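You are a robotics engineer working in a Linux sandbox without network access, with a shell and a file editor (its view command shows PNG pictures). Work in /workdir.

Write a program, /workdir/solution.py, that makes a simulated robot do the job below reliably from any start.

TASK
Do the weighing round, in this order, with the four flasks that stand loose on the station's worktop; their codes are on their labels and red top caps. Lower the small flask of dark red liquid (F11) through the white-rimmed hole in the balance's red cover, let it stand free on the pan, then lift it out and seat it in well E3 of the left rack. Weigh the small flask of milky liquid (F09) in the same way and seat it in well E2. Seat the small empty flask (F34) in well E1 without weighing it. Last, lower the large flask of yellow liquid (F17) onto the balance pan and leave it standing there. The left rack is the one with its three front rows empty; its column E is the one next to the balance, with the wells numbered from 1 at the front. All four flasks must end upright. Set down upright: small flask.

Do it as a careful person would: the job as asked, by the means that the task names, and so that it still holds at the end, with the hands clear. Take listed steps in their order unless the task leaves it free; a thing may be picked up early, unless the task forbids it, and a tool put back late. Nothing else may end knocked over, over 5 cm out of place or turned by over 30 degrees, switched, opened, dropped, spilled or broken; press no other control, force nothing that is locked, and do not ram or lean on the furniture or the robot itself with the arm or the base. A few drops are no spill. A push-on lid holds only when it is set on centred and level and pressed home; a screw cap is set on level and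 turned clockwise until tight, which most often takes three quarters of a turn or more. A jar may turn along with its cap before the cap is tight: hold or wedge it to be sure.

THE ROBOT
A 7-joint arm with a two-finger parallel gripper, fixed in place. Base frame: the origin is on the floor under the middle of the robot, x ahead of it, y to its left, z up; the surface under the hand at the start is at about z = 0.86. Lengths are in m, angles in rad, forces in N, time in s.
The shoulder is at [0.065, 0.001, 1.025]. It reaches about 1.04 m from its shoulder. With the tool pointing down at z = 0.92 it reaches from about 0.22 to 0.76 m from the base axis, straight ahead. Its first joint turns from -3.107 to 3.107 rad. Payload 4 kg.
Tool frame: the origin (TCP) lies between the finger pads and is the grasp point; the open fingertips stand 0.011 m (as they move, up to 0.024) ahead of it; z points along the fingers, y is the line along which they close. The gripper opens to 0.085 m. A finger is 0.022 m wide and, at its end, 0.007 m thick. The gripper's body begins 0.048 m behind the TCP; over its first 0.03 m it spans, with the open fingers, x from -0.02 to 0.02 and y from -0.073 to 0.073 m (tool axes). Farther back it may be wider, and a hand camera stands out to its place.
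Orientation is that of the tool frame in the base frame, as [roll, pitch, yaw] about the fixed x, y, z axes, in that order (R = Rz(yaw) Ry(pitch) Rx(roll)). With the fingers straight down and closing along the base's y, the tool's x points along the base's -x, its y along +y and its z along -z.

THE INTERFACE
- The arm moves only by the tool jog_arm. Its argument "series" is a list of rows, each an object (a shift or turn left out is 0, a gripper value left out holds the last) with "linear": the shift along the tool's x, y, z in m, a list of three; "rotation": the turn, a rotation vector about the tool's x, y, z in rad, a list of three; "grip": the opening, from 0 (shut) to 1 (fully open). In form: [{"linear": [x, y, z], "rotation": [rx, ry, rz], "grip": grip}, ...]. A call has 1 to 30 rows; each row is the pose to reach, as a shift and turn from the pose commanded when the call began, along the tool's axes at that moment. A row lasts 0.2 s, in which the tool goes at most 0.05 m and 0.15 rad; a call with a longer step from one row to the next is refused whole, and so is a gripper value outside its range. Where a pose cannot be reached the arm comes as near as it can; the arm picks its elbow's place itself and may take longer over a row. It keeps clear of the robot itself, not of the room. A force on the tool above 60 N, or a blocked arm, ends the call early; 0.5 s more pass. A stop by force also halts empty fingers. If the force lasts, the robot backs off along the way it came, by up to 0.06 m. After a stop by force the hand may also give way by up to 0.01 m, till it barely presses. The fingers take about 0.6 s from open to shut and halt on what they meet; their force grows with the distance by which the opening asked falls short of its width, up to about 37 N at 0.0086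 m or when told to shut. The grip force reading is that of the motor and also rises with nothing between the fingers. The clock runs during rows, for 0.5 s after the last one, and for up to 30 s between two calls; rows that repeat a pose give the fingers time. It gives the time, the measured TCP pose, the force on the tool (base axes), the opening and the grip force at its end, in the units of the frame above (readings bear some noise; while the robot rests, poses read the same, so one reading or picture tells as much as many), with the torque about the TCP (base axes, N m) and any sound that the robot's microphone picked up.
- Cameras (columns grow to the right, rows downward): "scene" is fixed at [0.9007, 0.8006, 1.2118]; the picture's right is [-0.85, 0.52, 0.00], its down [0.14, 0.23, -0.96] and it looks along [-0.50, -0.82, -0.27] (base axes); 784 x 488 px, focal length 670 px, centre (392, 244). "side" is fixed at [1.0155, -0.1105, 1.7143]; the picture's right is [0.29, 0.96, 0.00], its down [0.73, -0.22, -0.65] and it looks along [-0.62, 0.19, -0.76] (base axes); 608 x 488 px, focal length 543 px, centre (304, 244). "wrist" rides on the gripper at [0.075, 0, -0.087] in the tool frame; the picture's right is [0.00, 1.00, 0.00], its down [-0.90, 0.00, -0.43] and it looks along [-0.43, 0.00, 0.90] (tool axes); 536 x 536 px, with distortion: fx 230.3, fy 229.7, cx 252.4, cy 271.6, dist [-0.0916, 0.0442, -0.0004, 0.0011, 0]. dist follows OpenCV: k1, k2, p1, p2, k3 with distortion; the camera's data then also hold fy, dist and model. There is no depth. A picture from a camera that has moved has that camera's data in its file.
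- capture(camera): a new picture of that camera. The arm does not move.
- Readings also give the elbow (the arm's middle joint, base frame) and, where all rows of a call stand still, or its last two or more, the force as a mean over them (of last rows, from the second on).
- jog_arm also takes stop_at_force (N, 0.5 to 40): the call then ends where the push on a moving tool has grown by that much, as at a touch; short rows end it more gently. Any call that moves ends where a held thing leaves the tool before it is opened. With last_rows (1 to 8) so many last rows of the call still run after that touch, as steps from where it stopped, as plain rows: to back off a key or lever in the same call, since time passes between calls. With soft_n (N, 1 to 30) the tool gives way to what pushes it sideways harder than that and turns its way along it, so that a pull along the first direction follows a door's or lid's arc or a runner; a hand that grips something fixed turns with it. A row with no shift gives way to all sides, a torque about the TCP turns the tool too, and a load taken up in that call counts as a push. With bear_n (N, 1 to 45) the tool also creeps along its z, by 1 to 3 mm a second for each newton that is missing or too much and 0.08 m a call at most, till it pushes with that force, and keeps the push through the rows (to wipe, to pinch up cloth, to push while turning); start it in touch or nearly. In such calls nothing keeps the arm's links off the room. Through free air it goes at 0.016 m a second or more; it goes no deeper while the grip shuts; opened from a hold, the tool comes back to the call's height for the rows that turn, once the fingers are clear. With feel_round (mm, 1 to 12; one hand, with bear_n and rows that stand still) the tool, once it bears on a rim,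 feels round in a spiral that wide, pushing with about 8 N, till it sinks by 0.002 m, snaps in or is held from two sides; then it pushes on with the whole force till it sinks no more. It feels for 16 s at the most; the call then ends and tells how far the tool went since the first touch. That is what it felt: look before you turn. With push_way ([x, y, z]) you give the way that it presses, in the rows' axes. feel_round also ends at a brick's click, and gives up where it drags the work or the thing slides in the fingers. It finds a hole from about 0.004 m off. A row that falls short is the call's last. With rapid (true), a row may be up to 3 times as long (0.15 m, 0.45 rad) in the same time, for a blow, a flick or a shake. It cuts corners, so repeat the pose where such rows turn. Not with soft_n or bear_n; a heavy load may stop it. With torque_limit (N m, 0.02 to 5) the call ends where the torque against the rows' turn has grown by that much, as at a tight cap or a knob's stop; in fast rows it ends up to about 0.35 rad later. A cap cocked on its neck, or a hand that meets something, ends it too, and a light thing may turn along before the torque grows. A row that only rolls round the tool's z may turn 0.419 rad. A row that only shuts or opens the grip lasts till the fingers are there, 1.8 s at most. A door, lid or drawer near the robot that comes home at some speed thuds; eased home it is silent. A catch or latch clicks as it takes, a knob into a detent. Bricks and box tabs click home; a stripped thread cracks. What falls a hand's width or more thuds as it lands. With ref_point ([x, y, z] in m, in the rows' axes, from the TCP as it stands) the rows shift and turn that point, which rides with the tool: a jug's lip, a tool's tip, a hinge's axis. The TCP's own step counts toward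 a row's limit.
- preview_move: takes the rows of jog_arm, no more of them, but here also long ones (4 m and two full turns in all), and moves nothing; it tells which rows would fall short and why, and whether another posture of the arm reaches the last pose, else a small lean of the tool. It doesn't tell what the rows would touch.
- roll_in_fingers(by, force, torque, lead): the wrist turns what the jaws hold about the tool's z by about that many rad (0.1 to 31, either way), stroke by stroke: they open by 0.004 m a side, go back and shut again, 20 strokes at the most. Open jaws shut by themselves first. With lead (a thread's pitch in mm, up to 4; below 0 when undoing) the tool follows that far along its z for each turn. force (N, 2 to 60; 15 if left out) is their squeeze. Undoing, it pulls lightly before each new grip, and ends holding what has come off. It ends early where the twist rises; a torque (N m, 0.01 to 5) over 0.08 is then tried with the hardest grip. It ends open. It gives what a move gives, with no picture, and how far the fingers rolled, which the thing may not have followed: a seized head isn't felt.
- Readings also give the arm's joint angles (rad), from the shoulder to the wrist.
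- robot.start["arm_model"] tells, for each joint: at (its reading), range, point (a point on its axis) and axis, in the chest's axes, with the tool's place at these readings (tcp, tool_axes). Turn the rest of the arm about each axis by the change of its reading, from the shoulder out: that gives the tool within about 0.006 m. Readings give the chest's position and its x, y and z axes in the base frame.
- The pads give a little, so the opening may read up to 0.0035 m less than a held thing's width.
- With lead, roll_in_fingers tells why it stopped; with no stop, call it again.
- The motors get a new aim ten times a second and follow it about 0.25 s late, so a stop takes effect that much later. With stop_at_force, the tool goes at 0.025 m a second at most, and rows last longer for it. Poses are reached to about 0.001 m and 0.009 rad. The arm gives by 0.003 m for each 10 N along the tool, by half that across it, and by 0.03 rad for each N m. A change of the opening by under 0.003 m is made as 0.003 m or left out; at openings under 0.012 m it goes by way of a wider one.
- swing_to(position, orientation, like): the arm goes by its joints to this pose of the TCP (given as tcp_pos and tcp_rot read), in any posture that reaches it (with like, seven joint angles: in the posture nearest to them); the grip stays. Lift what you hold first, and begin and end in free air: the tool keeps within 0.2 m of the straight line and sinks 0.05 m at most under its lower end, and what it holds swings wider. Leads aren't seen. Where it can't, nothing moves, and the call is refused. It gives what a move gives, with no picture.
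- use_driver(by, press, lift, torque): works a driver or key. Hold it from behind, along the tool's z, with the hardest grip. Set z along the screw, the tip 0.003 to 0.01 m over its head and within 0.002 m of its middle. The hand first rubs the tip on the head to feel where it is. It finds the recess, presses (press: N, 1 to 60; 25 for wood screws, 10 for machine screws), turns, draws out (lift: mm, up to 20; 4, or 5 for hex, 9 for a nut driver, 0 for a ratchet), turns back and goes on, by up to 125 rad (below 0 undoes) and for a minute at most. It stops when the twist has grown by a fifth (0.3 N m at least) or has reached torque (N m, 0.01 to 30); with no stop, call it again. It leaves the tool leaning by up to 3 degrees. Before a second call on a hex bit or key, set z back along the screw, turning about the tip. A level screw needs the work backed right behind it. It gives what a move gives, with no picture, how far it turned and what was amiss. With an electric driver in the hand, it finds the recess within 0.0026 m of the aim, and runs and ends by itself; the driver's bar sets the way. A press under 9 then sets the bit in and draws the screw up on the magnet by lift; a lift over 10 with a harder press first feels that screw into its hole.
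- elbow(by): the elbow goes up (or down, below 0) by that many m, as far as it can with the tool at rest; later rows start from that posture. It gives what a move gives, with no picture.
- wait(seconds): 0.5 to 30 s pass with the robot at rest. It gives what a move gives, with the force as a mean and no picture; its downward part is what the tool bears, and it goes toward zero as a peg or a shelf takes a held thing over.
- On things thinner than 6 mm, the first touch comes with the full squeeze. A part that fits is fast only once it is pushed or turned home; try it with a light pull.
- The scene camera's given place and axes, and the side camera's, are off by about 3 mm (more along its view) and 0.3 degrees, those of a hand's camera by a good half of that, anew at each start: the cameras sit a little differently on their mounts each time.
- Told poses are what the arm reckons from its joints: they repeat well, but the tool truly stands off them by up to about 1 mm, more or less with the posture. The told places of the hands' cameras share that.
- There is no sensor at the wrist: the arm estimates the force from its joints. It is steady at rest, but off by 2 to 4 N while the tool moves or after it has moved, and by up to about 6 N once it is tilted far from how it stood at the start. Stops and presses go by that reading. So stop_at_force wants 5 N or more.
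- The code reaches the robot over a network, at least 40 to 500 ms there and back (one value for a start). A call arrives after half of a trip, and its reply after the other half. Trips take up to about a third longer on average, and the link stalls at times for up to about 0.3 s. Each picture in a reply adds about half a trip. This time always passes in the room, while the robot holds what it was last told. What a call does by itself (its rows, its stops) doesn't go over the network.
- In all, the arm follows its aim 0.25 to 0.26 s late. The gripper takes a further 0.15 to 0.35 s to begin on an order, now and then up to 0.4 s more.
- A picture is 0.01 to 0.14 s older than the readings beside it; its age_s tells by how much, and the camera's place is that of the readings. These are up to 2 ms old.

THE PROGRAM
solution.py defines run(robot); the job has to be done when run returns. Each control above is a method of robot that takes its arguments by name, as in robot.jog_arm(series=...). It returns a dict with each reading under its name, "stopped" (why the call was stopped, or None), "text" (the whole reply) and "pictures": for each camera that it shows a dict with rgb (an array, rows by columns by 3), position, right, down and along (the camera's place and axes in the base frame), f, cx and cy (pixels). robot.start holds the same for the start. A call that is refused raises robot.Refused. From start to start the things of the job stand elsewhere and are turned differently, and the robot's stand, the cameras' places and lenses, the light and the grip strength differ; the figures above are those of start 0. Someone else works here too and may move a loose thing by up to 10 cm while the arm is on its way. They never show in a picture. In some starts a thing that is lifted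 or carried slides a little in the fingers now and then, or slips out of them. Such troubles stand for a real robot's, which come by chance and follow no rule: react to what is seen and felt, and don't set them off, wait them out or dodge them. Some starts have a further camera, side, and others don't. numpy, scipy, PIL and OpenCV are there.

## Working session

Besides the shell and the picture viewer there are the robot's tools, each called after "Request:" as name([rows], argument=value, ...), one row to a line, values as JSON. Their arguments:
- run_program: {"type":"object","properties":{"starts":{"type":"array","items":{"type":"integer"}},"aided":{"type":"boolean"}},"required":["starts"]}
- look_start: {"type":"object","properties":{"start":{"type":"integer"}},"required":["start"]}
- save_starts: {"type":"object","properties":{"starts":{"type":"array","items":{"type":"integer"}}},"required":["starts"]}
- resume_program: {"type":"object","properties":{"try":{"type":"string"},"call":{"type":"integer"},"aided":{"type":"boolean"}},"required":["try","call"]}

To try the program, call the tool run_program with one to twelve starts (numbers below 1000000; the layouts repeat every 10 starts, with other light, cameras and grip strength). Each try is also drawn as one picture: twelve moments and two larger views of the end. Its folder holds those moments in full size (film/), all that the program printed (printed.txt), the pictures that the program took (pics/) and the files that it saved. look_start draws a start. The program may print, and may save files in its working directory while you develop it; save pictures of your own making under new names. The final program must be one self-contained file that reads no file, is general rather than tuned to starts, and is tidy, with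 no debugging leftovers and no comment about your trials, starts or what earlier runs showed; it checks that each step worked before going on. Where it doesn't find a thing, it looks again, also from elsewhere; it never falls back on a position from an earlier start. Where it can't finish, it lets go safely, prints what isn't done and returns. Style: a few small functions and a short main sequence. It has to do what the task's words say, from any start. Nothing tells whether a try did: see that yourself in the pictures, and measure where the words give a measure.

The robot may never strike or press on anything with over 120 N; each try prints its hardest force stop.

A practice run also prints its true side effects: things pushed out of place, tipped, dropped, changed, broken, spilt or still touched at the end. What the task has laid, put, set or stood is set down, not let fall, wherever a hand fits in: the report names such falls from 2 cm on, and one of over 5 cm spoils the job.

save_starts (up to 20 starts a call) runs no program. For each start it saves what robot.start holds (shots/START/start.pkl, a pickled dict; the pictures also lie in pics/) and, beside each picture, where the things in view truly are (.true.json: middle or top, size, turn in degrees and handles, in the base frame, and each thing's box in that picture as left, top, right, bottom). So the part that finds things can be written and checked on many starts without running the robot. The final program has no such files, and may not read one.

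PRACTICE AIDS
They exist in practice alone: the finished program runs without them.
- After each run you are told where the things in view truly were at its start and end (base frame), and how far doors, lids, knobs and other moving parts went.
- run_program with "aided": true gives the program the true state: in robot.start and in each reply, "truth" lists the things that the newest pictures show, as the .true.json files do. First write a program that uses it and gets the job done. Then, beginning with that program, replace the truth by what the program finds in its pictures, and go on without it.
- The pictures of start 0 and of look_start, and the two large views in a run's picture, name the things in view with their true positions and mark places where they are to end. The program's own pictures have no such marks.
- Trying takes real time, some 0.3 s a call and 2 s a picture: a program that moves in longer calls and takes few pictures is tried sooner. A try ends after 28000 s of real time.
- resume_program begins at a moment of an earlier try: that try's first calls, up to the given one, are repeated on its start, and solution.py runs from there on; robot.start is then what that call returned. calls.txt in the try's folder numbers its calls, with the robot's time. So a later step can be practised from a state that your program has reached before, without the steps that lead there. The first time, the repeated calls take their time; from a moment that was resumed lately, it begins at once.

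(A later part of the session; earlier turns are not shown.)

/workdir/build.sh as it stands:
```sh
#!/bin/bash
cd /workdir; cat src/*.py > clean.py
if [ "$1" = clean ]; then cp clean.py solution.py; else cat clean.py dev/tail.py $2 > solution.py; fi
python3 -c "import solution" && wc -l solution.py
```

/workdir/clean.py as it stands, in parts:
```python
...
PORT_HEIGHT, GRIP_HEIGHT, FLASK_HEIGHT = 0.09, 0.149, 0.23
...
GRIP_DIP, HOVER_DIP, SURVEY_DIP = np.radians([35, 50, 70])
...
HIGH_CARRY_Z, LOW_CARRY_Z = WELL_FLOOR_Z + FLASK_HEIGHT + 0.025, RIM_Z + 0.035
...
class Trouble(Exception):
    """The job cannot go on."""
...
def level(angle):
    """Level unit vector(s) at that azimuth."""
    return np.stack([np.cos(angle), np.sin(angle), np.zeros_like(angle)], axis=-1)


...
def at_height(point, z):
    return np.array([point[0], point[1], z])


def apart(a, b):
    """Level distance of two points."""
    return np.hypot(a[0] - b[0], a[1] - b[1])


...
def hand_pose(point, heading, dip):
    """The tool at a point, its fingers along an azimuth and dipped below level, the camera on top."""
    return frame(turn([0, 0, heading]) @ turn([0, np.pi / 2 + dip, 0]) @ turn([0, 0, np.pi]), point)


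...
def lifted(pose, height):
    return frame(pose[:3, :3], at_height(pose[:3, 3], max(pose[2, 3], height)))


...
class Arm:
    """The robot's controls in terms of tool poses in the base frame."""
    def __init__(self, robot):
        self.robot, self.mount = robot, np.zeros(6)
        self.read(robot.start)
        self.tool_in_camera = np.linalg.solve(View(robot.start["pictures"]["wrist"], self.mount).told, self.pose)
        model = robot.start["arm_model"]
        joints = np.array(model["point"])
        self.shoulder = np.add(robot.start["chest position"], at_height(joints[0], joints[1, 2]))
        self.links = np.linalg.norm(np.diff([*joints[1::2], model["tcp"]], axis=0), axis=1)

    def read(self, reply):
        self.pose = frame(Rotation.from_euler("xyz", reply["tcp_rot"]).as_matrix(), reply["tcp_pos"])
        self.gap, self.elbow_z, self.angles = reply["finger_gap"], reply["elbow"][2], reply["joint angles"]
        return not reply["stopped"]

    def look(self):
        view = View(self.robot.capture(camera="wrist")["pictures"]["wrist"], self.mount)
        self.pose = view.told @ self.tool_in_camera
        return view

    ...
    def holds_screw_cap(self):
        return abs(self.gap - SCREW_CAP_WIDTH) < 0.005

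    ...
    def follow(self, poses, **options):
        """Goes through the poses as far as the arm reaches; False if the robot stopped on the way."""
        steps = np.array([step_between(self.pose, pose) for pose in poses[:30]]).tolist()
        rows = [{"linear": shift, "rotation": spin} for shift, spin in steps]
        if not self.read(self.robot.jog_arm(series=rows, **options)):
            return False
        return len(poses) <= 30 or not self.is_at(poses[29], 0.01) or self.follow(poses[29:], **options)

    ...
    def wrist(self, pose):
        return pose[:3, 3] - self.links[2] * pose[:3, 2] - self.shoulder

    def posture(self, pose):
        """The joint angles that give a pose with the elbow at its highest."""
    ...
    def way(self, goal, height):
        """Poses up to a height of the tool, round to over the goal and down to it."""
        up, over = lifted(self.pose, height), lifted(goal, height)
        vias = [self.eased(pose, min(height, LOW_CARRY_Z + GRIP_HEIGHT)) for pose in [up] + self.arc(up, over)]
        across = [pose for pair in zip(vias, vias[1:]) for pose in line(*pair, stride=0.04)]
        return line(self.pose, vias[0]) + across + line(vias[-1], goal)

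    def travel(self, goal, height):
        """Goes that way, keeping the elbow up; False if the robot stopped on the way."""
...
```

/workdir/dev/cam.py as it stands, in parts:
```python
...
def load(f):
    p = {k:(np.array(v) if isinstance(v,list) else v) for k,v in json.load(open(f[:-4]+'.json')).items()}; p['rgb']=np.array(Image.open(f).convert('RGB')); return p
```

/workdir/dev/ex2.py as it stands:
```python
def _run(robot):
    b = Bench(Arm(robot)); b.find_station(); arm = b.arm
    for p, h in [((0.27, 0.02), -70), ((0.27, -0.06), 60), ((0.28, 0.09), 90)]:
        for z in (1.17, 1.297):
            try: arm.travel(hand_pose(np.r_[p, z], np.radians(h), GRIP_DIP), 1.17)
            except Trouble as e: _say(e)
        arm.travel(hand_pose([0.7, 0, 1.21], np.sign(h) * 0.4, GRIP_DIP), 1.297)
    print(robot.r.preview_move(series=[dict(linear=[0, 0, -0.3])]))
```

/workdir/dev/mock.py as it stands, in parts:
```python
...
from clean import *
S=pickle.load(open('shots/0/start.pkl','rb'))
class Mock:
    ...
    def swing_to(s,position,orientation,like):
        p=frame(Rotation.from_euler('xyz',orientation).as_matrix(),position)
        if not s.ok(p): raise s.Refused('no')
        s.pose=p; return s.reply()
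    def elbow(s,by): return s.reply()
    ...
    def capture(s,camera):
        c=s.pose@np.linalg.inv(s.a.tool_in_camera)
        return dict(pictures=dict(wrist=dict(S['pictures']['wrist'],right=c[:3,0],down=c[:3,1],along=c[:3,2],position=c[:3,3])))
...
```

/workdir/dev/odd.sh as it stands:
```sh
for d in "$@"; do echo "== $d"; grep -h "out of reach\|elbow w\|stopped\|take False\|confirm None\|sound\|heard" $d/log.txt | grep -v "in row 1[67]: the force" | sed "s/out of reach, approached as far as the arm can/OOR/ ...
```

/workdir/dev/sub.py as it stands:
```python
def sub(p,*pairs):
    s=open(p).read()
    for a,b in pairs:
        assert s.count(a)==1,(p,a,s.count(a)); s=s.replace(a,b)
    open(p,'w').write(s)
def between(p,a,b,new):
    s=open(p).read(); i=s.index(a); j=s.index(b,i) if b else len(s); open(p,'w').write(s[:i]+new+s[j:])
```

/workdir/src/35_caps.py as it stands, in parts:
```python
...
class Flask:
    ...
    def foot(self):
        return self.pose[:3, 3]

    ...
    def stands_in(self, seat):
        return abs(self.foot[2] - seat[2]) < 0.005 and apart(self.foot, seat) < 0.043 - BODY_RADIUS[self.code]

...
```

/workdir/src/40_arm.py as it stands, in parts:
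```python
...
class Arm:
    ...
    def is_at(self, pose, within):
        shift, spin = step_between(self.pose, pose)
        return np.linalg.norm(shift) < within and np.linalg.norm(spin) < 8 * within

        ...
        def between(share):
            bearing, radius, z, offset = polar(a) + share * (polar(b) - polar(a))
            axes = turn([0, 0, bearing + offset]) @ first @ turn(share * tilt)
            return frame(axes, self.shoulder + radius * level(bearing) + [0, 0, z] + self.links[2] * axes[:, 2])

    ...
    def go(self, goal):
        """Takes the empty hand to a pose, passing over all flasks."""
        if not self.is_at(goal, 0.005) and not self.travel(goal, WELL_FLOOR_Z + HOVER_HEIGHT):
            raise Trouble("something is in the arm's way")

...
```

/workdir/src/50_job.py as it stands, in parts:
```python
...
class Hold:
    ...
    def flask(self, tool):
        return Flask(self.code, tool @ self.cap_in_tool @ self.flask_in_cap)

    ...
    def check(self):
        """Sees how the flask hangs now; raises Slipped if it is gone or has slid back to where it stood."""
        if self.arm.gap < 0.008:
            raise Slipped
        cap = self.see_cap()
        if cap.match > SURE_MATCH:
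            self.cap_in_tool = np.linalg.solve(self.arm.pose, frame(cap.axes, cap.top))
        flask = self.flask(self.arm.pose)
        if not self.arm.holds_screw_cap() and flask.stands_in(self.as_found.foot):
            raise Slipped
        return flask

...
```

Request:
run_program(starts=[42,46,48], aided=true)

```text
start 42: the program ran to its end; ended at 367 s after 169 calls; force stops 0; side effects: none; picture: runs/007_start42/film.png
truly, at the start (base frame, m): small fermentation flask middle [0.391, 0.042, 0.939], turned 141.0 degrees; balance pan top [0.8, -0.01, 0.961], turned -90.0 degrees; left rack well E3 top [0.82, 0.282, 0.893], turned -90.0 degrees; small fermentation flask middle [0.478, -0.192, 0.939], turned -73.0 degrees; left rack well E2 top [0.731, 0.282, 0.893], turned -90.0 degrees; small fermentation flask middle [0.432, 0.297, 0.939], turned -160.0 degrees; left rack well E1 top [0.642, 0.282, 0.893], turned -90.0 degrees; large fermentation flask middle [0.461, 0.169, 0.939], turned -141.0 degrees; vent cap middle [0.436, 0.287, 1.076], turned -160.0 degrees; airlock middle [0.436, 0.287, 1.041], turned -160.0 degrees; vent cap middle [0.468, 0.16, 1.082], turned -141.0 degrees; airlock middle [0.468, 0.16, 1.044], turned -141.0 degrees; vent cap middle [0.384, 0.033, 1.077], turned 141.0 degrees; airlock middle [0.384, 0.033, 1.041], turned 141.0 degrees
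truly, at the end (base frame, m): small fermentation flask middle [0.818, 0.292, 0.972], turned -169.0 degrees; balance pan top [0.8, -0.01, 0.961], turned -90.0 degrees; left rack well E3 top [0.82, 0.282, 0.893], turned -90.0 degrees; small fermentation flask middle [0.726, 0.272, 0.972], turned -23.0 degrees; left rack well E2 top [0.731, 0.282, 0.893], turned -90.0 degrees; small fermentation flask middle [0.64, 0.292, 0.972], turned -165.0 degrees; left rack well E1 top [0.642, 0.282, 0.893], turned -90.0 degrees; large fermentation flask middle [0.799, 0.0, 1.04], turned -179.0 degrees; vent cap middle [0.799, -0.011, 1.183], turned -179.0 degrees; vent cap middle [0.642, -0.368, 1.104], turned 132.0 degrees; airlock middle [0.799, -0.011, 1.145], turned -179.0 degrees; balance test key middle [0.633, -0.091, 0.928], slid to -0.0 (shut 0.0, open 0.002); airlock middle [0.642, -0.368, 1.067], turned 132.0 degrees
truly, parts that move: balance tare key slides from 0 (shut) to 2 (open) mm: -0 at the start, -0 to -0 on the way, -0 at the end; balance power key slides from 0 (shut) to 2 (open) mm: -0 at the start, -0 to -0 on the way, -0 at the end; balance test key slides from 0 (shut) to 2 (open) mm: -0 at the start, -0 to -0 on the way, -0 at the end; balance log key slides from 0 (shut) to 2 (open) mm: -0 at the start, -0 to -0 on the way, -0 at the end
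F34 slipped out of the fingers
wall 10:59:20 2285

start 46: the program ran to its end; ended at 372 s after 193 calls; force stops 0; side effects: none; picture: runs/007_start46/film.png
truly, at the start (base frame, m): small fermentation flask middle [0.276, -0.069, 0.939], turned -39.0 degrees; balance pan top [0.7, -0.01, 0.961], turned -90.0 degrees; left rack well E3 top [0.72, 0.282, 0.893], turned -90.0 degrees; small fermentation flask middle [0.373, -0.135, 0.939], turned -2.0 degrees; left rack well E2 top [0.631, 0.282, 0.893], turned -90.0 degrees; small fermentation flask middle [0.432, 0.353, 0.939], turned 124.0 degrees; left rack well E1 top [0.542, 0.282, 0.893], turned -90.0 degrees; large fermentation flask middle [0.296, 0.177, 0.939], turned 37.0 degrees; vent cap middle [0.289, 0.186, 1.082], turned 37.0 degrees; airlock middle [0.289, 0.186, 1.044], turned 37.0 degrees; vent cap middle [0.423, 0.347, 1.076], turned 124.0 degrees; vent cap middle [0.283, -0.06, 1.077], turned -39.0 degrees; airlock middle [0.423, 0.347, 1.041], turned 124.0 degrees; airlock middle [0.283, -0.06, 1.041], turned -39.0 degrees; vent cap middle [0.373, -0.124, 1.082], turned -2.0 degrees; airlock middle [0.373, -0.124, 1.044], turned -2.0 degrees
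truly, at the end (base frame, m): small fermentation flask middle [0.709, 0.284, 0.972], turned -99.0 degrees; balance pan top [0.7, -0.01, 0.961], turned -90.0 degrees; left rack well E3 top [0.72, 0.282, 0.893], turned -90.0 degrees; small fermentation flask middle [0.625, 0.274, 0.972], turned -37.0 degrees; left rack well E2 top [0.631, 0.282, 0.893], turned -90.0 degrees; small fermentation flask middle [0.553, 0.284, 0.972], turned 109.0 degrees; left rack well E1 top [0.542, 0.282, 0.893], turned -90.0 degrees; large fermentation flask middle [0.693, -0.019, 1.04], turned -38.0 degrees; vent cap middle [0.7, -0.01, 1.183], turned -38.0 degrees; airlock middle [0.7, -0.01, 1.145], turned -38.0 degrees; vent cap middle [0.542, -0.368, 1.104], turned 132.0 degrees; airlock middle [0.542, -0.368, 1.067], turned 132.0 degrees; balance test key middle [0.533, -0.091, 0.928], slid to -0.0 (shut 0.0, open 0.002); balance log key middle [0.53, -0.12, 0.916], slid to -0.0 (shut 0.0, open 0.002); vent cap middle [0.542, -0.457, 1.103], turned 130.0 degrees; balance power key middle [0.533, 0.069, 0.928], slid to -0.0 (shut 0.0, open 0.002)
truly, parts that move: balance power key slides from 0 (shut) to 2 (open) mm: -0 at the start, -0 to -0 on the way, -0 at the end; balance test key slides from 0 (shut) to 2 (open) mm: -0 at the start, -0 to -0 on the way, -0 at the end; balance tare key slides from 0 (shut) to 2 (open) mm: -0 at the start, -0 to -0 on the way, -0 at the end; balance log key slides from 0 (shut) to 2 (open) mm: -0 at the start, -0 to -0 on the way, -0 at the end
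F34 slipped out of the fingers
wall 10:59:22 2272

start 48: the program ran to its end; ended at 369 s after 174 calls; force stops 0; side effects: none; picture: runs/007_start48/film.png
truly, at the start (base frame, m): small fermentation flask middle [0.313, -0.145, 0.939], turned -151.0 degrees; balance pan top [0.75, -0.06, 0.961], turned -90.0 degrees; left rack well E3 top [0.77, 0.232, 0.893], turned -90.0 degrees; small fermentation flask middle [0.485, -0.277, 0.939], turned 146.0 degrees; left rack well E2 top [0.681, 0.232, 0.893], turned -90.0 degrees; small fermentation flask middle [0.376, 0.223, 0.939], turned 162.0 degrees; left rack well E1 top [0.592, 0.232, 0.893], turned -90.0 degrees; large fermentation flask middle [0.364, 0.107, 0.939], turned -116.0 degrees; vent cap middle [0.374, 0.102, 1.082], turned -116.0 degrees; airlock middle [0.374, 0.102, 1.044], turned -116.0 degrees; vent cap middle [0.373, 0.212, 1.076], turned 162.0 degrees; airlock middle [0.373, 0.212, 1.041], turned 162.0 degrees; vent cap middle [0.319, -0.155, 1.077], turned -151.0 degrees; airlock middle [0.319, -0.155, 1.041], turned -151.0 degrees; balance power key middle [0.583, 0.019, 0.928], slid to -0.0 (shut 0.0, open 0.002); balance tare key middle [0.58, 0.05, 0.916], slid to -0.0 (shut 0.0, open 0.002)
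truly, at the end (base frame, m): small fermentation flask middle [0.76, 0.228, 0.972], turned -70.0 degrees; balance pan top [0.75, -0.06, 0.961], turned -90.0 degrees; left rack well E3 top [0.77, 0.232, 0.893], turned -90.0 degrees; small fermentation flask middle [0.687, 0.242, 0.972], turned 147.0 degrees; left rack well E2 top [0.681, 0.232, 0.893], turned -90.0 degrees; small fermentation flask middle [0.59, 0.243, 0.972], turned -167.0 degrees; left rack well E1 top [0.592, 0.232, 0.893], turned -90.0 degrees; large fermentation flask middle [0.748, -0.048, 1.04], turned -173.0 degrees; vent cap middle [0.749, -0.059, 1.183], turned -173.0 degrees; airlock middle [0.749, -0.059, 1.145], turned -173.0 degrees; vent cap middle [0.592, -0.418, 1.104], turned 132.0 degrees; balance test key middle [0.583, -0.141, 0.928], slid to -0.0 (shut 0.0, open 0.002); balance log key middle [0.58, -0.17, 0.916], slid to -0.0 (shut 0.0, open 0.002); airlock middle [0.592, -0.418, 1.067], turned 132.0 degrees; vent cap middle [0.593, 0.232, 1.109], turned -167.0 degrees; balance power key middle [0.583, 0.019, 0.928], slid to -0.0 (shut 0.0, open 0.002)
truly, parts that move: balance power key slides from 0 (shut) to 2 (open) mm: -0 at the start, -0 to -0 on the way, -0 at the end; balance tare key slides from 0 (shut) to 2 (open) mm: -0 at the start, -0 to -0 on the way, -0 at the end; balance test key slides from 0 (shut) to 2 (open) mm: -0 at the start, -0 to -0 on the way, -0 at the end; balance log key slides from 0 (shut) to 2 (open) mm: -0 at the start, -0 to -0 on the way, -0 at the end
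F34 slipped out of the fingers
wall 10:59:22 2079
```

```bash
cd /workdir && f() { sed "s/ q \[.*\] el \[[^]]*\]//; s/ w[0-9]* / /; s/, ('vent.*//; s/; the commanded.*//" | cut -c1-150; }; grep -A32 "INJECT left standing, fingers shut 0.068" runs/007_start42/log.txt | grep -v "spot_caps $" | f; echo; grep -A22 "INJECT hangs" runs/007_start42/log.txt | grep -v "spot_caps $" | f; bash dev/odd.sh runs/007_*; grep -h "fit_station" runs/007_*/log.txt
```

```text
  INJECT left standing, fingers shut 0.068 higher
#140 jog_arm 2 t 312.6 [0.4692, 0.159, 1.009] F [0.8, 1.3, 2.2] gap 0.0853 0.2  
#141 jog_arm 3 t 314.0 [0.4692, 0.1593, 1.0764] F [-0.3, -0.1, 0.6] gap 0.0853 0.0  
#142 jog_arm 2 t 316.6 [0.4693, 0.1593, 1.0768] F [0.2, 0.8, 1.8] gap 0.0312 39.0  
#143 capture [0.4554 0.135  1.1877] [('large', [0.462, 0.168, 0.939], -141.0, 0, [0.86, 1.019])
    spot_caps F17 [0.4708 0.1588 1.0915] 0.993
    check F17 [0.4737 0.151  0.8589] yaw -140 lean [-0.7  1.9] in tool [12.4  2.2 -8.6]
#144 jog_arm 5 t 319.1 [0.4694, 0.1595, 1.207] F [-0.2, 2.9, -5.3] gap 0.0312 38.4  
#145 capture [0.4558 0.135  1.3174] [('large', [0.462, 0.169, 1.069], -142.0, 0, [0.989, 1.149])
    check F17 [0.4735 0.1514 0.9885] yaw -141 lean [-0.6  1.8] in tool [12.3  2.2 -8.6]
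#146 jog_arm 21 t 324.6 [0.7998, -0.009, 1.2747] F [-0.9, 3.2, -6.3] gap 0.0312 37.5  
#147 capture [ 0.7733 -0.0247  1.3844] [('large', [0.8, 0.006, 1.137], -179.0, 2, [1.056, 1.218])
    check F17 [ 0.7989 -0.0112  1.0561] yaw -178 lean [0.4 0. ] in tool [12.5  2.2 -8.6]
#148 jog_arm 17 t 330.8 [0.7991, -0.0104, 1.1787] F [0.0, 2.3, -1.7] gap 0.0312 38.0  
#149 capture [ 0.7713 -0.0254  1.2888] [('large', [0.8, 0.005, 1.042], -180.0, 2, [0.96, 1.123])
    check F17 [ 0.7994 -0.0117  0.9608] yaw -179 lean [ 0. -0.] in tool [12.5  2.2 -8.6]
#150 jog_arm 2 t 333.1 [0.7986, -0.0095, 1.1773] F [-0.1, 3.2, 0.5] gap 0.0853 0.1  
#151 jog_arm 3 t 334.4 [0.7988, -0.0105, 1.24] F [1.3, 3.0, 0.8] gap 0.0853 0.0  
#152 capture [ 0.7715 -0.0254  1.3508] [('large', [0.801, 0.007, 1.04], -180.0, 0, [0.961, 1.12])
    spot_caps F17 [ 0.802  -0.0049  1.1922] 0.991
    confirm F17 [ 0.802  -0.0049  0.961 ] yaw -178 lean [ 0.3 -0.2]
    best_heading 25
#153 jog_arm 3 t 336.2 [0.8023, -0.0056, 1.2415] F [0.2, 1.5, 1.0] gap 0.0853 0.1  
#154 capture [ 0.7768 -0.0167  1.3527] [('large', [0.801, 0.007, 1.04], -180.0, 0, [0.961, 1.12])
    spot_caps F17 [ 0.802  -0.005   1.1922] 0.990
    confirm F17 [ 0.802 -0.005  0.961] yaw -178 lean [ 0.3 -0.2]

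  INJECT hangs 9 mm lower, turned 4 deg
#70 jog_arm 1 t 163.3 [0.4868, -0.1887, 1.0175] F [1.8, 2.1, -1.8] gap 0.0848 0.0  
#71 jog_arm 2 t 165.5 [0.4874, -0.189, 1.0177] F [1.0, 2.1, -1.4] gap 0.0436 38.4  
    take True
    best_heading -25
#72 jog_arm 7 t 167.7 [0.487, -0.1898, 1.206] F [-0.2, 1.9, -3.5] gap 0.0436 38.4  
#73 capture [ 0.4667 -0.159   1.3145] [('small', [0.478, -0.194, 1.128], -73.0, 0, [1.048, 1.207])
    spot_caps F09 [ 0.4873 -0.1914  1.2812] 0.992
    check F09 [ 0.4888 -0.19    1.048 ] yaw -75 lean [-0.4 -0.3] in tool [ 66.    2.5 -36.7]
#74 jog_arm 19 t 173.1 [0.7973, -0.0094, 1.215] F [3.1, -0.9, -7.2] gap 0.0436 38.6  
#75 capture [0.7656 0.0069 1.3233] [('small', [0.791, -0.018, 1.137], -43.0, 0, [1.057, 1.216])
    check F09 [ 0.7981 -0.0108  1.0566] yaw -45 lean [ 0.3 -0.1] in tool [ 66.    2.4 -36.6]
#76 jog_arm 17 t 179.3 [0.7978, -0.0107, 1.1186] F [2.8, 0.7, -1.7] gap 0.0436 38.6  
#77 capture [0.7654 0.0067 1.227 ] [('small', [0.792, -0.02, 1.041], -43.0, 0, [0.961, 1.12])
    check F09 [ 0.7996 -0.0122  0.9606] yaw -45 lean [-0.1  0.2] in tool [ 66.    2.4 -36.6]
#78 jog_arm 2 t 181.1 [0.7979, -0.0103, 1.1174] F [1.2, 1.7, 0.9] gap 0.0848 0.1  
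#79 jog_arm 5 t 182.9 [0.7979, -0.0111, 1.241] F [-0.2, -0.5, 0.4] gap 0.0848 0.0  
#80 jog_arm 3 t 184.2 [0.7996, -0.0109, 1.2411] F [3.3, -0.5, -0.6] gap 0.0848 0.0  
#81 capture [0.7732 0.0015 1.3518] [('small', [0.792, -0.02, 1.04], -43.0, 0, [0.961, 1.12])
    spot_caps F09 [ 0.7993 -0.0123  1.1929] 0.991
    confirm F09 [ 0.7993 -0.0123  0.961 ] yaw -45 lean [0.  0.1]
    bring ======== done F09 pan
== runs/007_start42
    confirm None
    take False
    take False
== runs/007_start46
    confirm None
    take False
    take False
#38 elbow w3 0 t 96.2 [0.2835, -0.0586, 1.1377]  0.0852 0.0 q [-0.3 -0.2  0.6  1.9 -0.5  1.6  1.9] el [-0.02  0.02  1.44]  
#64 elbow w50 0 t 141.8 [0.7189, 0.2825, 1.141]  0.0436 38.8 q [ 0.9  0.5  0.4  1.3  0.6  0.6 -1.1] el [0.2  0.16 1.39]  
== runs/007_start48
    confirm None
    take False
    take False
    fit_station (array([ 0.8003, -0.0123, -0.0013]), array([-0.0014, -0.0015,  0.0041,  0.0035, -0.0022,  0.002 ]), 0.71)
    fit_station (array([ 0.7996, -0.0117, -0.0005]), array([-0.0018, -0.0011,  0.0041,  0.0029, -0.002 ,  0.0011]), 0.75)
    fit_station (array([ 0.6987, -0.0106,  0.0025]), array([-0.0007, -0.    ,  0.0048, -0.0032, -0.0007,  0.0011]), 0.6)
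    fit_station (array([ 0.6992, -0.0105,  0.0017]), array([-0.0005,  0.0004,  0.0048, -0.0013, -0.001 ,  0.0008]), 0.68)
    fit_station (array([ 0.7502, -0.0587,  0.0015]), array([-0.0003,  0.    , -0.0006, -0.0005,  0.0009,  0.0006]), 0.82)
    fit_station (array([ 0.7502, -0.0606, -0.001 ]), array([ 0.001 , -0.0006, -0.0007, -0.0014,  0.0005,  0.0029]), 0.81)
```

```bash
cd /workdir && python3 - <<'E'
import sys; sys.path.insert(0,'dev')
from sub import *
sub('src/50_job.py',('''        if not self.arm.holds_screw_cap() and flask.stands_in(self.as_found.foot):
''','''        is_back = apart(flask.foot, self.as_found.foot) < 0.03 and flask.foot[2] < self.as_found.foot[2] + 0.006
        if is_back and not self.arm.holds_screw_cap():
'''))
import pickle
m=pickle.load(open('shots/0/start.pkl','rb'))['arm_model']
import numpy as np
open('dev/ex4.py','w').write('''
def _run(robot):
    st = dict(robot.start); print(list(st))
    st['pictures'] = robot.capture(camera='wrist')['pictures']; st.setdefault('arm_model', %r); robot.start = st
    arm = Arm(robot)
    try: print(arm.travel(hand_pose([0.592, 0.282, 0.893 + 0.096 + 0.149], np.radians(-10), GRIP_DIP), 1.297))
    except Trouble as e: print(e)
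    arm.look()
''' % {k:np.array(m[k]).tolist() for k in ('point','tcp')})
E
./build.sh dev dev/ex4.py; sed -n '80,82p' runs/005_start20/calls.txt
```

```text
861 solution.py
80 193.6 s jog_arm
81 199.7 s jog_arm
82 200.9 s elbow
```

Request:
resume_program(try="005_start20", call=81, aided=true)

```text
start 20: the program ran to its end; ended at 212 s after 13 calls; force stops 0; side effects: spare small1/cap is still touched; picture: runs/008_start20/film.png
truly, at the start (base frame, m): small fermentation flask middle [0.42, 0.046, 0.939], turned -177.0 degrees; left rack well E3 top [0.77, 0.282, 0.893], turned -90.0 degrees; small fermentation flask middle [0.383, -0.17, 0.939], turned 137.0 degrees; small fermentation flask middle [0.439, 0.289, 0.939], turned 161.0 degrees; large fermentation flask middle [0.31, 0.194, 0.939], turned 97.0 degrees; vent cap middle [0.299, 0.193, 1.082], turned 97.0 degrees; airlock middle [0.299, 0.193, 1.044], turned 97.0 degrees; vent cap middle [0.435, 0.279, 1.076], turned 161.0 degrees; airlock middle [0.435, 0.279, 1.041], turned 161.0 degrees; vent cap middle [0.421, 0.035, 1.077], turned -177.0 degrees; airlock middle [0.421, 0.035, 1.041], turned -177.0 degrees
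truly, at the end (base frame, m): small fermentation flask middle [0.779, 0.288, 0.972], turned 123.0 degrees; balance pan top [0.75, -0.01, 0.961], turned -90.0 degrees; left rack well E3 top [0.77, 0.282, 0.893], turned -90.0 degrees; small fermentation flask middle [0.693, 0.286, 0.972], turned 113.0 degrees; small fermentation flask middle [0.634, 0.301, 1.228], turned 76.0 degrees; left rack well E1 top [0.592, 0.282, 0.893], turned -90.0 degrees; large fermentation flask middle [0.31, 0.194, 0.939], turned 97.0 degrees; airlock middle [0.623, 0.304, 1.33], turned 76.0 degrees; vent cap middle [0.623, 0.304, 1.365], turned 76.0 degrees; vent cap middle [0.682, 0.281, 1.115], turned 113.0 degrees; airlock middle [0.682, 0.281, 1.077], turned 113.0 degrees; vent cap middle [0.769, 0.282, 1.11], turned 123.0 degrees; airlock middle [0.769, 0.282, 1.074], turned 123.0 degrees; vent cap middle [0.859, 0.46, 1.113], turned 109.0 degrees; airlock middle [0.859, 0.46, 1.076], turned 109.0 degrees; vent cap middle [0.86, 0.549, 1.11], turned 108.0 degrees
truly, parts that move: balance power key slides from 0 (shut) to 2 (open) mm: -0 at the start, -0 to -0 on the way, -0 at the end; balance test key slides from 0 (shut) to 2 (open) mm: -0 at the start, -0 to -0 on the way, -0 at the end; balance tare key slides from 0 (shut) to 2 (open) mm: -0 at the start, -0 to -0 on the way, -0 at the end; balance log key slides from 0 (shut) to 2 (open) mm: -0 at the start, -0 to -0 on the way, -0 at the end
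['stopped', 'text', 't', 'tcp_pos', 'tcp_rot', 'force', 'ft_torque', 'finger_gap', 'grip_force', 'joint angles', 'elbow', 'out of reach, approached as far as the arm can', "joints allow a turn about the tool's z of", 'chest position', 'chest axes', 'truth', 'pictures', 'arm_model']
the arm does not reach
wall 12:01:19 231
```

```bash
cd /workdir && cut -c1-200 runs/008_start20/log.txt | sed -n '6,10p'; tail -8 runs/008_start20/calls.txt | cut -c1-300; grep -rn "Refused" runs/008_start20/printed.txt | head -3
```

```text
#6 jog_arm w23 10 t 206.0 [0.6221, 0.307, 1.2979] F [3.5, -0.6, -1.6] gap 0.0436 41.7 q [ 3.1 -0.5  1.7  1.2  1.4  1.4 -1.1] el [ 0.27 -0.    1.39]  {'out of reach, approached as far as the arm can': 
#7 elbow w18 0 t 207.1 [0.6222, 0.307, 1.2977] F [3.6, -0.7, -1.6] gap 0.0436 42.1 q [ 3.1 -0.5  1.7  1.2  1.4  1.4 -1.1] el [ 0.27 -0.    1.39]  {'out of reach, approached as far as the arm can': 'ro
#8 jog_arm w21 10 t 208.6 [0.6219, 0.3064, 1.2979] F [1.8, 0.6, -1.3] gap 0.0436 41.7 q [ 3.1 -0.6  1.6  1.2  1.4  1.4 -1.1] el [ 0.27 -0.01  1.39]  {'out of reach, approached as far as the arm can': 
#9 elbow w19 0 t 209.7 [0.6216, 0.3062, 1.2982] F [2.1, 0.7, -0.1] gap 0.0436 42.1 q [ 3.1 -0.5  1.7  1.2  1.4  1.4 -1.1] el [ 0.27 -0.01  1.39]  {'out of reach, approached as far as the arm can': 'ro
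#10 jog_arm w24 10 t 210.9 [0.6212, 0.305, 1.2976] F [2.3, 0.7, -1.8] gap 0.0436 41.6 q [ 3.1 -0.5  1.6  1.2  1.4  1.4 -1.1] el [ 0.27 -0.01  1.39]  {'out of reach, approached as far as the arm can': 
86 204.8 s elbow
87 206.0 s jog_arm
88 207.1 s elbow
89 208.6 s jog_arm
90 209.7 s elbow
91 210.9 s jog_arm
92 211.9 s elbow
93 212.2 s capture
```

```bash
cd /workdir && cat > dev/ex4.py <<'E'
def _run(robot):
    arm = Arm.__new__(Arm); st = dict(robot.start); st['pictures'] = robot.capture(camera='wrist')['pictures']; robot.start = st
    arm = Arm(robot)
    def swing(goal):
        try: arm.read(robot.swing_to(position=goal[:3, 3].tolist(), like=arm.posture(goal).tolist(), orientation=Rotation.from_matrix(goal[:3, :3]).as_euler("xyz").tolist())); return True
        except robot.Refused as e: print('refused', e)
    goal = hand_pose([0.592, 0.282, 0.893 + 0.096 + 0.149], np.radians(-10), GRIP_DIP)
    swing(lifted(goal, 1.327))
    x, y, _ = arm.wrist(arm.pose); b = np.arctan2(y, x) - 0.3
    rest = hand_pose(at_height(arm.shoulder + 0.56 * level(b), 1.327), b, GRIP_DIP)
    arm.follow(arm.way(rest, 1.297)); arm.read(robot.elbow(by=0.1))
    swing(rest)
    try: print(arm.travel(goal, 1.297))
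    except Trouble as e: print(e)
    arm.look()
E
./build.sh dev dev/ex4.py
```

```text
868 solution.py
```

Request:
resume_program(try="005_start20", call=81, aided=true)

```text
start 20: the program ran to its end; ended at 214 s after 7 calls; force stops 0; side effects: spare small1/cap is still touched; picture: runs/009_start20/film.png
truly, at the start (base frame, m): small fermentation flask middle [0.42, 0.046, 0.939], turned -177.0 degrees; left rack well E3 top [0.77, 0.282, 0.893], turned -90.0 degrees; small fermentation flask middle [0.383, -0.17, 0.939], turned 137.0 degrees; small fermentation flask middle [0.439, 0.289, 0.939], turned 161.0 degrees; large fermentation flask middle [0.31, 0.194, 0.939], turned 97.0 degrees; vent cap middle [0.299, 0.193, 1.082], turned 97.0 degrees; airlock middle [0.299, 0.193, 1.044], turned 97.0 degrees; vent cap middle [0.435, 0.279, 1.076], turned 161.0 degrees; airlock middle [0.435, 0.279, 1.041], turned 161.0 degrees; vent cap middle [0.421, 0.035, 1.077], turned -177.0 degrees; airlock middle [0.421, 0.035, 1.041], turned -177.0 degrees
truly, at the end (base frame, m): small fermentation flask middle [0.779, 0.288, 0.972], turned 123.0 degrees; left rack well E3 top [0.77, 0.282, 0.893], turned -90.0 degrees; small fermentation flask middle [0.693, 0.286, 0.972], turned 113.0 degrees; small fermentation flask middle [0.603, 0.275, 1.069], turned 61.0 degrees; large fermentation flask middle [0.31, 0.194, 0.939], turned 97.0 degrees; airlock middle [0.594, 0.281, 1.171], turned 61.0 degrees; vent cap middle [0.594, 0.281, 1.206], turned 61.0 degrees; vent cap middle [0.682, 0.281, 1.115], turned 113.0 degrees; airlock middle [0.682, 0.281, 1.077], turned 113.0 degrees; vent cap middle [0.769, 0.282, 1.11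], turned 123.0 degrees; airlock middle [0.769, 0.282, 1.074], turned 123.0 degrees; balance tare key middle [0.58, 0.1, 0.916], slid to -0.0 (shut 0.0, open 0.002); balance power key middle [0.583, 0.069, 0.928], slid to -0.0 (shut 0.0, open 0.002); vent cap middle [0.299, 0.193, 1.082], turned 97.0 degrees; vent cap middle [0.859, 0.46, 1.113], turned 109.0 degrees; airlock middle [0.299, 0.193, 1.044], turned 97.0 degrees
truly, parts that move: balance tare key slides from 0 (shut) to 2 (open) mm: -0 at the start, -0 to -0 on the way, -0 at the end; balance power key slides from 0 (shut) to 2 (open) mm: -0 at the start, -0 to -0 on the way, -0 at the end
refused it found no way there; nothing moved
True
wall 12:09:35 189
```

```bash
cd /workdir && sed "s/out of reach, approached as far as the arm can/OOR/; s/F \[[^]]*\] gap//" runs/009_start20/log.txt | cut -c1-230
```

```text
#1 capture w10 [0.5949 0.3062 1.4069] [('small', [0.636, 0.307, 1.227], 77.0, 1, [1.147, 1.306]), ('vent ', [0.625, 0.31, 1.363], 77.0, 1, [1.352, 1.374])]
#2 jog_arm w24 6 t 202.5 [0.567, 0.2347, 1.3267]  0.0436 41.7 q [ 2.5 -0.6  1.   1.4  1.2  1.3 -0.8] el [ 0.25 -0.14  1.37]  
#3 elbow w41 0 t 205.1 [0.5676, 0.2352, 1.3267]  0.0436 41.8 q [ 2.  -0.2  1.3  1.4  0.5  0.9 -0.4] el [ 0.11 -0.07  1.44]  {'OOR': 'row 1'}
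#4 swing_to w57 0 t 210.1 [0.5679, 0.2355, 1.327]  0.0436 41.7 q [ 0.7 -0.   0.2  1.4 -0.   0.8  0. ] el [ 0.06 -0.01  1.45]  
#5 jog_arm w42 13 t 213.6 [0.5918, 0.2823, 1.1377]  0.0436 41.9 q [ 1.2  0.3  0.5  1.6  0.9  0.8 -1.5] el [0.12 0.13 1.42]  
#6 capture w8 [0.5638 0.2858 1.2487] [('small', [0.603, 0.275, 1.069], 61.0, 0, [0.989, 1.149]), ('vent ', [0.594, 0.281, 1.205], 61.0, 0, [1.194, 1.217])]
```

```bash
cd /workdir && python3 - <<'E'
import sys; sys.path.insert(0,'dev')
from sub import *
between('src/40_arm.py','    def travel(','    def go(','''    def move(self, goal, height):
        """Goes that way as far as the arm reaches and keeps the elbow up; False if the robot stopped."""
        if not self.follow(self.way(goal, height)):
            return False
        sag = self.shoulder[2] + self.links[0] * np.cos(self.posture(self.pose)[1]) - self.elbow_z
        if sag > 0.05 or not self.is_at(goal, 0.01):
            self.read(self.robot.elbow(by=float(max(sag, 0.02))))
        return True

    def untwist(self):
        """Takes the hand to where the upper arm stands upright and there turns the shoulder's joints back."""
        bearing = np.clip(self.bearing(self.pose[:3, 3]) - 0.1 * self.angles[0], -1.3, 0.9)
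        height = HIGH_CARRY_Z + GRIP_HEIGHT + 0.03
        rest = hand_pose(at_height(self.shoulder + 0.56 * level(bearing), height), bearing, GRIP_DIP)
        clear = self.move(rest, height)
        if clear and self.is_at(rest, 0.02):
            self.swing(rest)
        return clear

    def travel(self, goal, height):
        """Moves until the tool is at the goal; False if the robot stopped on the way."""
        for attempt in range(6):
            if (attempt in (2, 4) and not self.untwist()) or not self.move(goal, height):
                return False
            if self.is_at(goal, 0.01):
                return True
        raise Trouble("the arm does not reach")

''')
E
cat > dev/ex4.py <<'E'
def _run(robot):
    st = dict(robot.start); st['pictures'] = robot.capture(camera='wrist')['pictures']; robot.start = st
    arm = Arm(robot)
    goal = hand_pose([0.592, 0.282, 1.138], np.radians(-10), GRIP_DIP) if arm.gap < 0.06 else hand_pose([0.7, 0, 1.21], -0.4, GRIP_DIP)
    try: print(arm.travel(goal, 1.297))
    except Trouble as e: print(e)
E
./build.sh dev dev/ex4.py
```

```text
873 solution.py
```

Request:
resume_program(try="005_start20", call=81, aided=true)

```text
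start 20: the program ran to its end; ended at 218 s after 17 calls; force stops 0; side effects: spare small1/cap is still touched; picture: runs/010_start20/film.png
truly, at the start (base frame, m): small fermentation flask middle [0.42, 0.046, 0.939], turned -177.0 degrees; left rack well E3 top [0.77, 0.282, 0.893], turned -90.0 degrees; small fermentation flask middle [0.383, -0.17, 0.939], turned 137.0 degrees; small fermentation flask middle [0.439, 0.289, 0.939], turned 161.0 degrees; large fermentation flask middle [0.31, 0.194, 0.939], turned 97.0 degrees; vent cap middle [0.299, 0.193, 1.082], turned 97.0 degrees; airlock middle [0.299, 0.193, 1.044], turned 97.0 degrees; vent cap middle [0.435, 0.279, 1.076], turned 161.0 degrees; airlock middle [0.435, 0.279, 1.041], turned 161.0 degrees; vent cap middle [0.421, 0.035, 1.077], turned -177.0 degrees; airlock middle [0.421, 0.035, 1.041], turned -177.0 degrees
truly, at the end (base frame, m): small fermentation flask middle [0.779, 0.288, 0.972], turned 123.0 degrees; balance pan top [0.75, -0.01, 0.961], turned -90.0 degrees; left rack well E3 top [0.77, 0.282, 0.893], turned -90.0 degrees; small fermentation flask middle [0.693, 0.286, 0.972], turned 113.0 degrees; small fermentation flask middle [0.634, 0.299, 1.234], turned 76.0 degrees; left rack well E1 top [0.592, 0.282, 0.893], turned -90.0 degrees; large fermentation flask middle [0.31, 0.194, 0.939], turned 97.0 degrees; airlock middle [0.623, 0.302, 1.336], turned 76.0 degrees; vent cap middle [0.623, 0.302, 1.371], turned 76.0 degrees; vent cap middle [0.682, 0.281, 1.115], turned 113.0 degrees; airlock middle [0.682, 0.281, 1.077], turned 113.0 degrees; vent cap middle [0.769, 0.282, 1.11], turned 123.0 degrees; airlock middle [0.769, 0.282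, 1.074], turned 123.0 degrees; vent cap middle [0.859, 0.46, 1.113], turned 109.0 degrees; airlock middle [0.859, 0.46, 1.076], turned 109.0 degrees; vent cap middle [0.86, 0.549, 1.11], turned 108.0 degrees
the arm does not reach
wall 12:16:56 288
```

Request:
resume_program(try="004_start6", call=14, aided=true)

```text
start 6: the program ran to its end; ended at 50 s after 4 calls; force stops 0; side effects: none; picture: runs/011_start6/film.png
truly, at the start (base frame, m): small fermentation flask middle [0.276, -0.069, 0.939], turned -39.0 degrees; balance pan top [0.7, -0.01, 0.961], turned -90.0 degrees; left rack well E3 top [0.72, 0.282, 0.893], turned -90.0 degrees; small fermentation flask middle [0.373, -0.135, 0.939], turned -2.0 degrees; left rack well E2 top [0.631, 0.282, 0.893], turned -90.0 degrees; small fermentation flask middle [0.432, 0.353, 0.939], turned 124.0 degrees; left rack well E1 top [0.542, 0.282, 0.893], turned -90.0 degrees; large fermentation flask middle [0.296, 0.177, 0.939], turned 37.0 degrees; vent cap middle [0.289, 0.186, 1.082], turned 37.0 degrees; airlock middle [0.289, 0.186, 1.044], turned 37.0 degrees; vent cap middle [0.423, 0.347, 1.076], turned 124.0 degrees; airlock middle [0.423, 0.347, 1.041], turned 124.0 degrees; vent cap middle [0.283, -0.06, 1.077], turned -39.0 degrees; airlock middle [0.283, -0.06, 1.041], turned -39.0 degrees; vent cap middle [0.373, -0.124, 1.082], turned -2.0 degrees; airlock middle [0.373, -0.124, 1.044], turned -2.0 degrees
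truly, at the end (base frame, m): small fermentation flask middle [0.276, -0.069, 0.939], turned -39.0 degrees; balance pan top [0.7, -0.01, 0.961], turned -90.0 degrees; left rack well E3 top [0.72, 0.282, 0.893], turned -90.0 degrees; small fermentation flask middle [0.373, -0.135, 0.939], turned -2.0 degrees; left rack well E2 top [0.631, 0.282, 0.893], turned -90.0 degrees; small fermentation flask middle [0.432, 0.353, 0.939], turned 124.0 degrees; left rack well E1 top [0.542, 0.282, 0.893], turned -90.0 degrees; large fermentation flask middle [0.296, 0.177, 0.939], turned 37.0 degrees; balance middle [0.645, -0.01, 0.92], turned -90.0 degrees; left antenna lead middle [0.841, 0.107, 0.958]; right antenna lead middle [0.841, -0.124, 0.962]; tag reader lead middle [0.84, 0.151, 0.968]; balance power key middle [0.533, 0.069, 0.928], slid to -0.0 (shut 0.0, open 0.002); balance test key middle [0.533, -0.091, 0.928], slid to -0.0 (shut 0.0, open 0.002); balance tare key middle [0.53, 0.1, 0.916], slid to -0.0 (shut 0.0, open 0.002); vent cap middle [0.898, -0.279, 1.102], turned 138.0 degrees
truly, parts that move: balance power key slides from 0 (shut) to 2 (open) mm: -0 at the start, -0 to -0 on the way, -0 at the end; balance test key slides from 0 (shut) to 2 (open) mm: -0 at the start, -0 to -0 on the way, -0 at the end; balance tare key slides from 0 (shut) to 2 (open) mm: -0 at the start, -0 to -0 on the way, -0 at the end; balance log key slides from 0 (shut) to 2 (open) mm: -0 at the start, -0 to -0 on the way, -0 at the end
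True
wall 12:26:20 14
```

```bash
cd /workdir && for d in runs/010* runs/011*; do echo $d; sed "s/out of reach, approached as far as the arm can/OOR/; s/F \[[^]]*\] gap//" $d/log.txt | cut -c1-200; done
```

```text
runs/010_start20
#1 capture w10 [0.5949 0.3062 1.4069] [('small', [0.636, 0.307, 1.227], 77.0, 1, [1.147, 1.306]), ('vent ', [0.625, 0.31, 1.363], 77.0, 1, [1.352, 1.374])]
#2 jog_arm w23 10 t 201.4 [0.6232, 0.3094, 1.2971]  0.0436 41.7 q [ 3.1 -0.6  1.6  1.2  1.5  1.4 -1.1] el [ 0.28 -0.    1.38]  {'OOR': 'row 2 (row 2: joint 1 at its end (1 is at the shoulder); short b
#3 elbow w19 0 t 202.5 [0.6231, 0.3093, 1.2968]  0.0436 41.8 q [ 3.1 -0.6  1.6  1.2  1.5  1.4 -1.1] el [ 0.28 -0.    1.38]  {'OOR': 'row 1'}
#4 jog_arm w22 10 t 203.7 [0.6222, 0.3089, 1.2965]  0.0436 41.7 q [ 3.1 -0.6  1.6  1.2  1.5  1.4 -1.1] el [ 0.28 -0.01  1.38]  {'OOR': 'row 2 (row 2: joint 1 at its end (1 is at the shoulder); short b
#5 elbow w23 0 t 204.8 [0.6228, 0.3083, 1.2967]  0.0436 41.4 q [ 3.1 -0.6  1.6  1.2  1.4  1.4 -1.1] el [ 0.28 -0.01  1.39]  {'OOR': 'row 1'}
#6 jog_arm w19 10 t 205.8 [0.6222, 0.3077, 1.2999]  0.0436 41.7 q [ 3.1 -0.6  1.6  1.2  1.4  1.4 -1.1] el [ 0.28 -0.    1.39]  {'OOR': 'row 1 (row 1: joint 1 at its end (1 is at the shoulder); short b
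#7 elbow w11 0 t 206.9 [0.6222, 0.3078, 1.3003]  0.0436 41.9 q [ 3.  -0.5  1.6  1.2  1.4  1.4 -1.1] el [ 0.27 -0.01  1.39]  {'OOR': 'row 1'}
#8 jog_arm w12 10 t 208.1 [0.6217, 0.3068, 1.2997]  0.0436 41.7 q [ 3.1 -0.6  1.6  1.2  1.4  1.4 -1.1] el [ 0.28 -0.01  1.38]  {'OOR': 'row 2 (row 2: joint 1 at its end (1 is at the shoulder); short b
#9 elbow w18 0 t 209.3 [0.6217, 0.3067, 1.2997]  0.0436 41.7 q [ 3.1 -0.5  1.6  1.2  1.4  1.4 -1.1] el [ 0.27 -0.01  1.39]  {'OOR': 'row 1'}
#10 jog_arm w18 10 t 210.4 [0.6222, 0.3057, 1.2993]  0.0436 41.8 q [ 3.1 -0.5  1.6  1.2  1.4  1.4 -1.1] el [ 0.27 -0.01  1.39]  {'OOR': 'row 2 (row 2: joint 1 at its end (1 is at the shoulder); short 
#11 elbow w21 0 t 211.5 [0.6213, 0.3053, 1.3001]  0.0436 42.0 q [ 3.1 -0.5  1.6  1.2  1.4  1.4 -1.1] el [ 0.27 -0.    1.39]  {'OOR': 'row 1'}
#12 jog_arm w18 9 t 212.5 [0.6222, 0.3048, 1.304]  0.0436 41.8 q [ 3.1 -0.5  1.6  1.2  1.4  1.4 -1.1] el [ 0.27 -0.    1.39]  {'OOR': 'row 1 (row 1: joint 1 at its end (1 is at the shoulder); short by
#13 elbow w11 0 t 213.6 [0.6222, 0.3048, 1.304]  0.0436 41.6 q [ 3.1 -0.5  1.6  1.2  1.4  1.4 -1.1] el [ 0.27 -0.    1.39]  {'OOR': 'row 1'}
#14 jog_arm w12 10 t 214.8 [0.6217, 0.3043, 1.3038]  0.0436 41.6 q [ 3.1 -0.6  1.6  1.2  1.4  1.4 -1.1] el [ 0.28 -0.01  1.39]  {'OOR': 'row 2 (row 2: joint 1 at its end (1 is at the shoulder); short 
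#15 elbow w11 0 t 216.0 [0.6214, 0.304, 1.3037]  0.0436 41.7 q [ 3.1 -0.5  1.6  1.2  1.4  1.4 -1.1] el [ 0.27 -0.    1.39]  {'OOR': 'row 1'}
#16 jog_arm w17 10 t 217.2 [0.6211, 0.303, 1.304]  0.0436 41.8 q [ 3.1 -0.5  1.7  1.2  1.4  1.4 -1.1] el [ 0.27 -0.    1.39]  {'OOR': 'row 2 (row 2: joint 1 at its end (1 is at the shoulder); short by
#17 elbow w20 0 t 218.2 [0.6215, 0.3029, 1.3036]  0.0436 42.0 q [ 3.1 -0.5  1.7  1.2  1.4  1.4 -1.1] el [ 0.27 -0.    1.39]  {'OOR': 'row 1'}
runs/011_start6
#1 capture w2 [0.2614 0.0459 1.4076] []
#2 jog_arm w4 22 t 44.6 [0.386, 0.0332, 1.2972]  0.0852 0.1 q [-1.1 -0.1 -1.8  1.4  0.9  1.8 -1.6] el [0.03 0.04 1.44]  {'OOR': "row 9 (row 9: the arm would meet the robot's body; short by 0.023 m and
#3 elbow w1 0 t 45.5 [0.3859, 0.0334, 1.2973]  0.0852 0.1 q [-1.1 -0.1 -1.8  1.4  0.9  1.8 -1.6] el [0.03 0.04 1.44]  
#4 jog_arm w6 15 t 49.5 [0.7005, 0.0012, 1.2093]  0.0852 0.0 q [-2.3 -0.4 -2.2  1.4  0.2  0.6 -0.6] el [0.15 0.12 1.42]  
```

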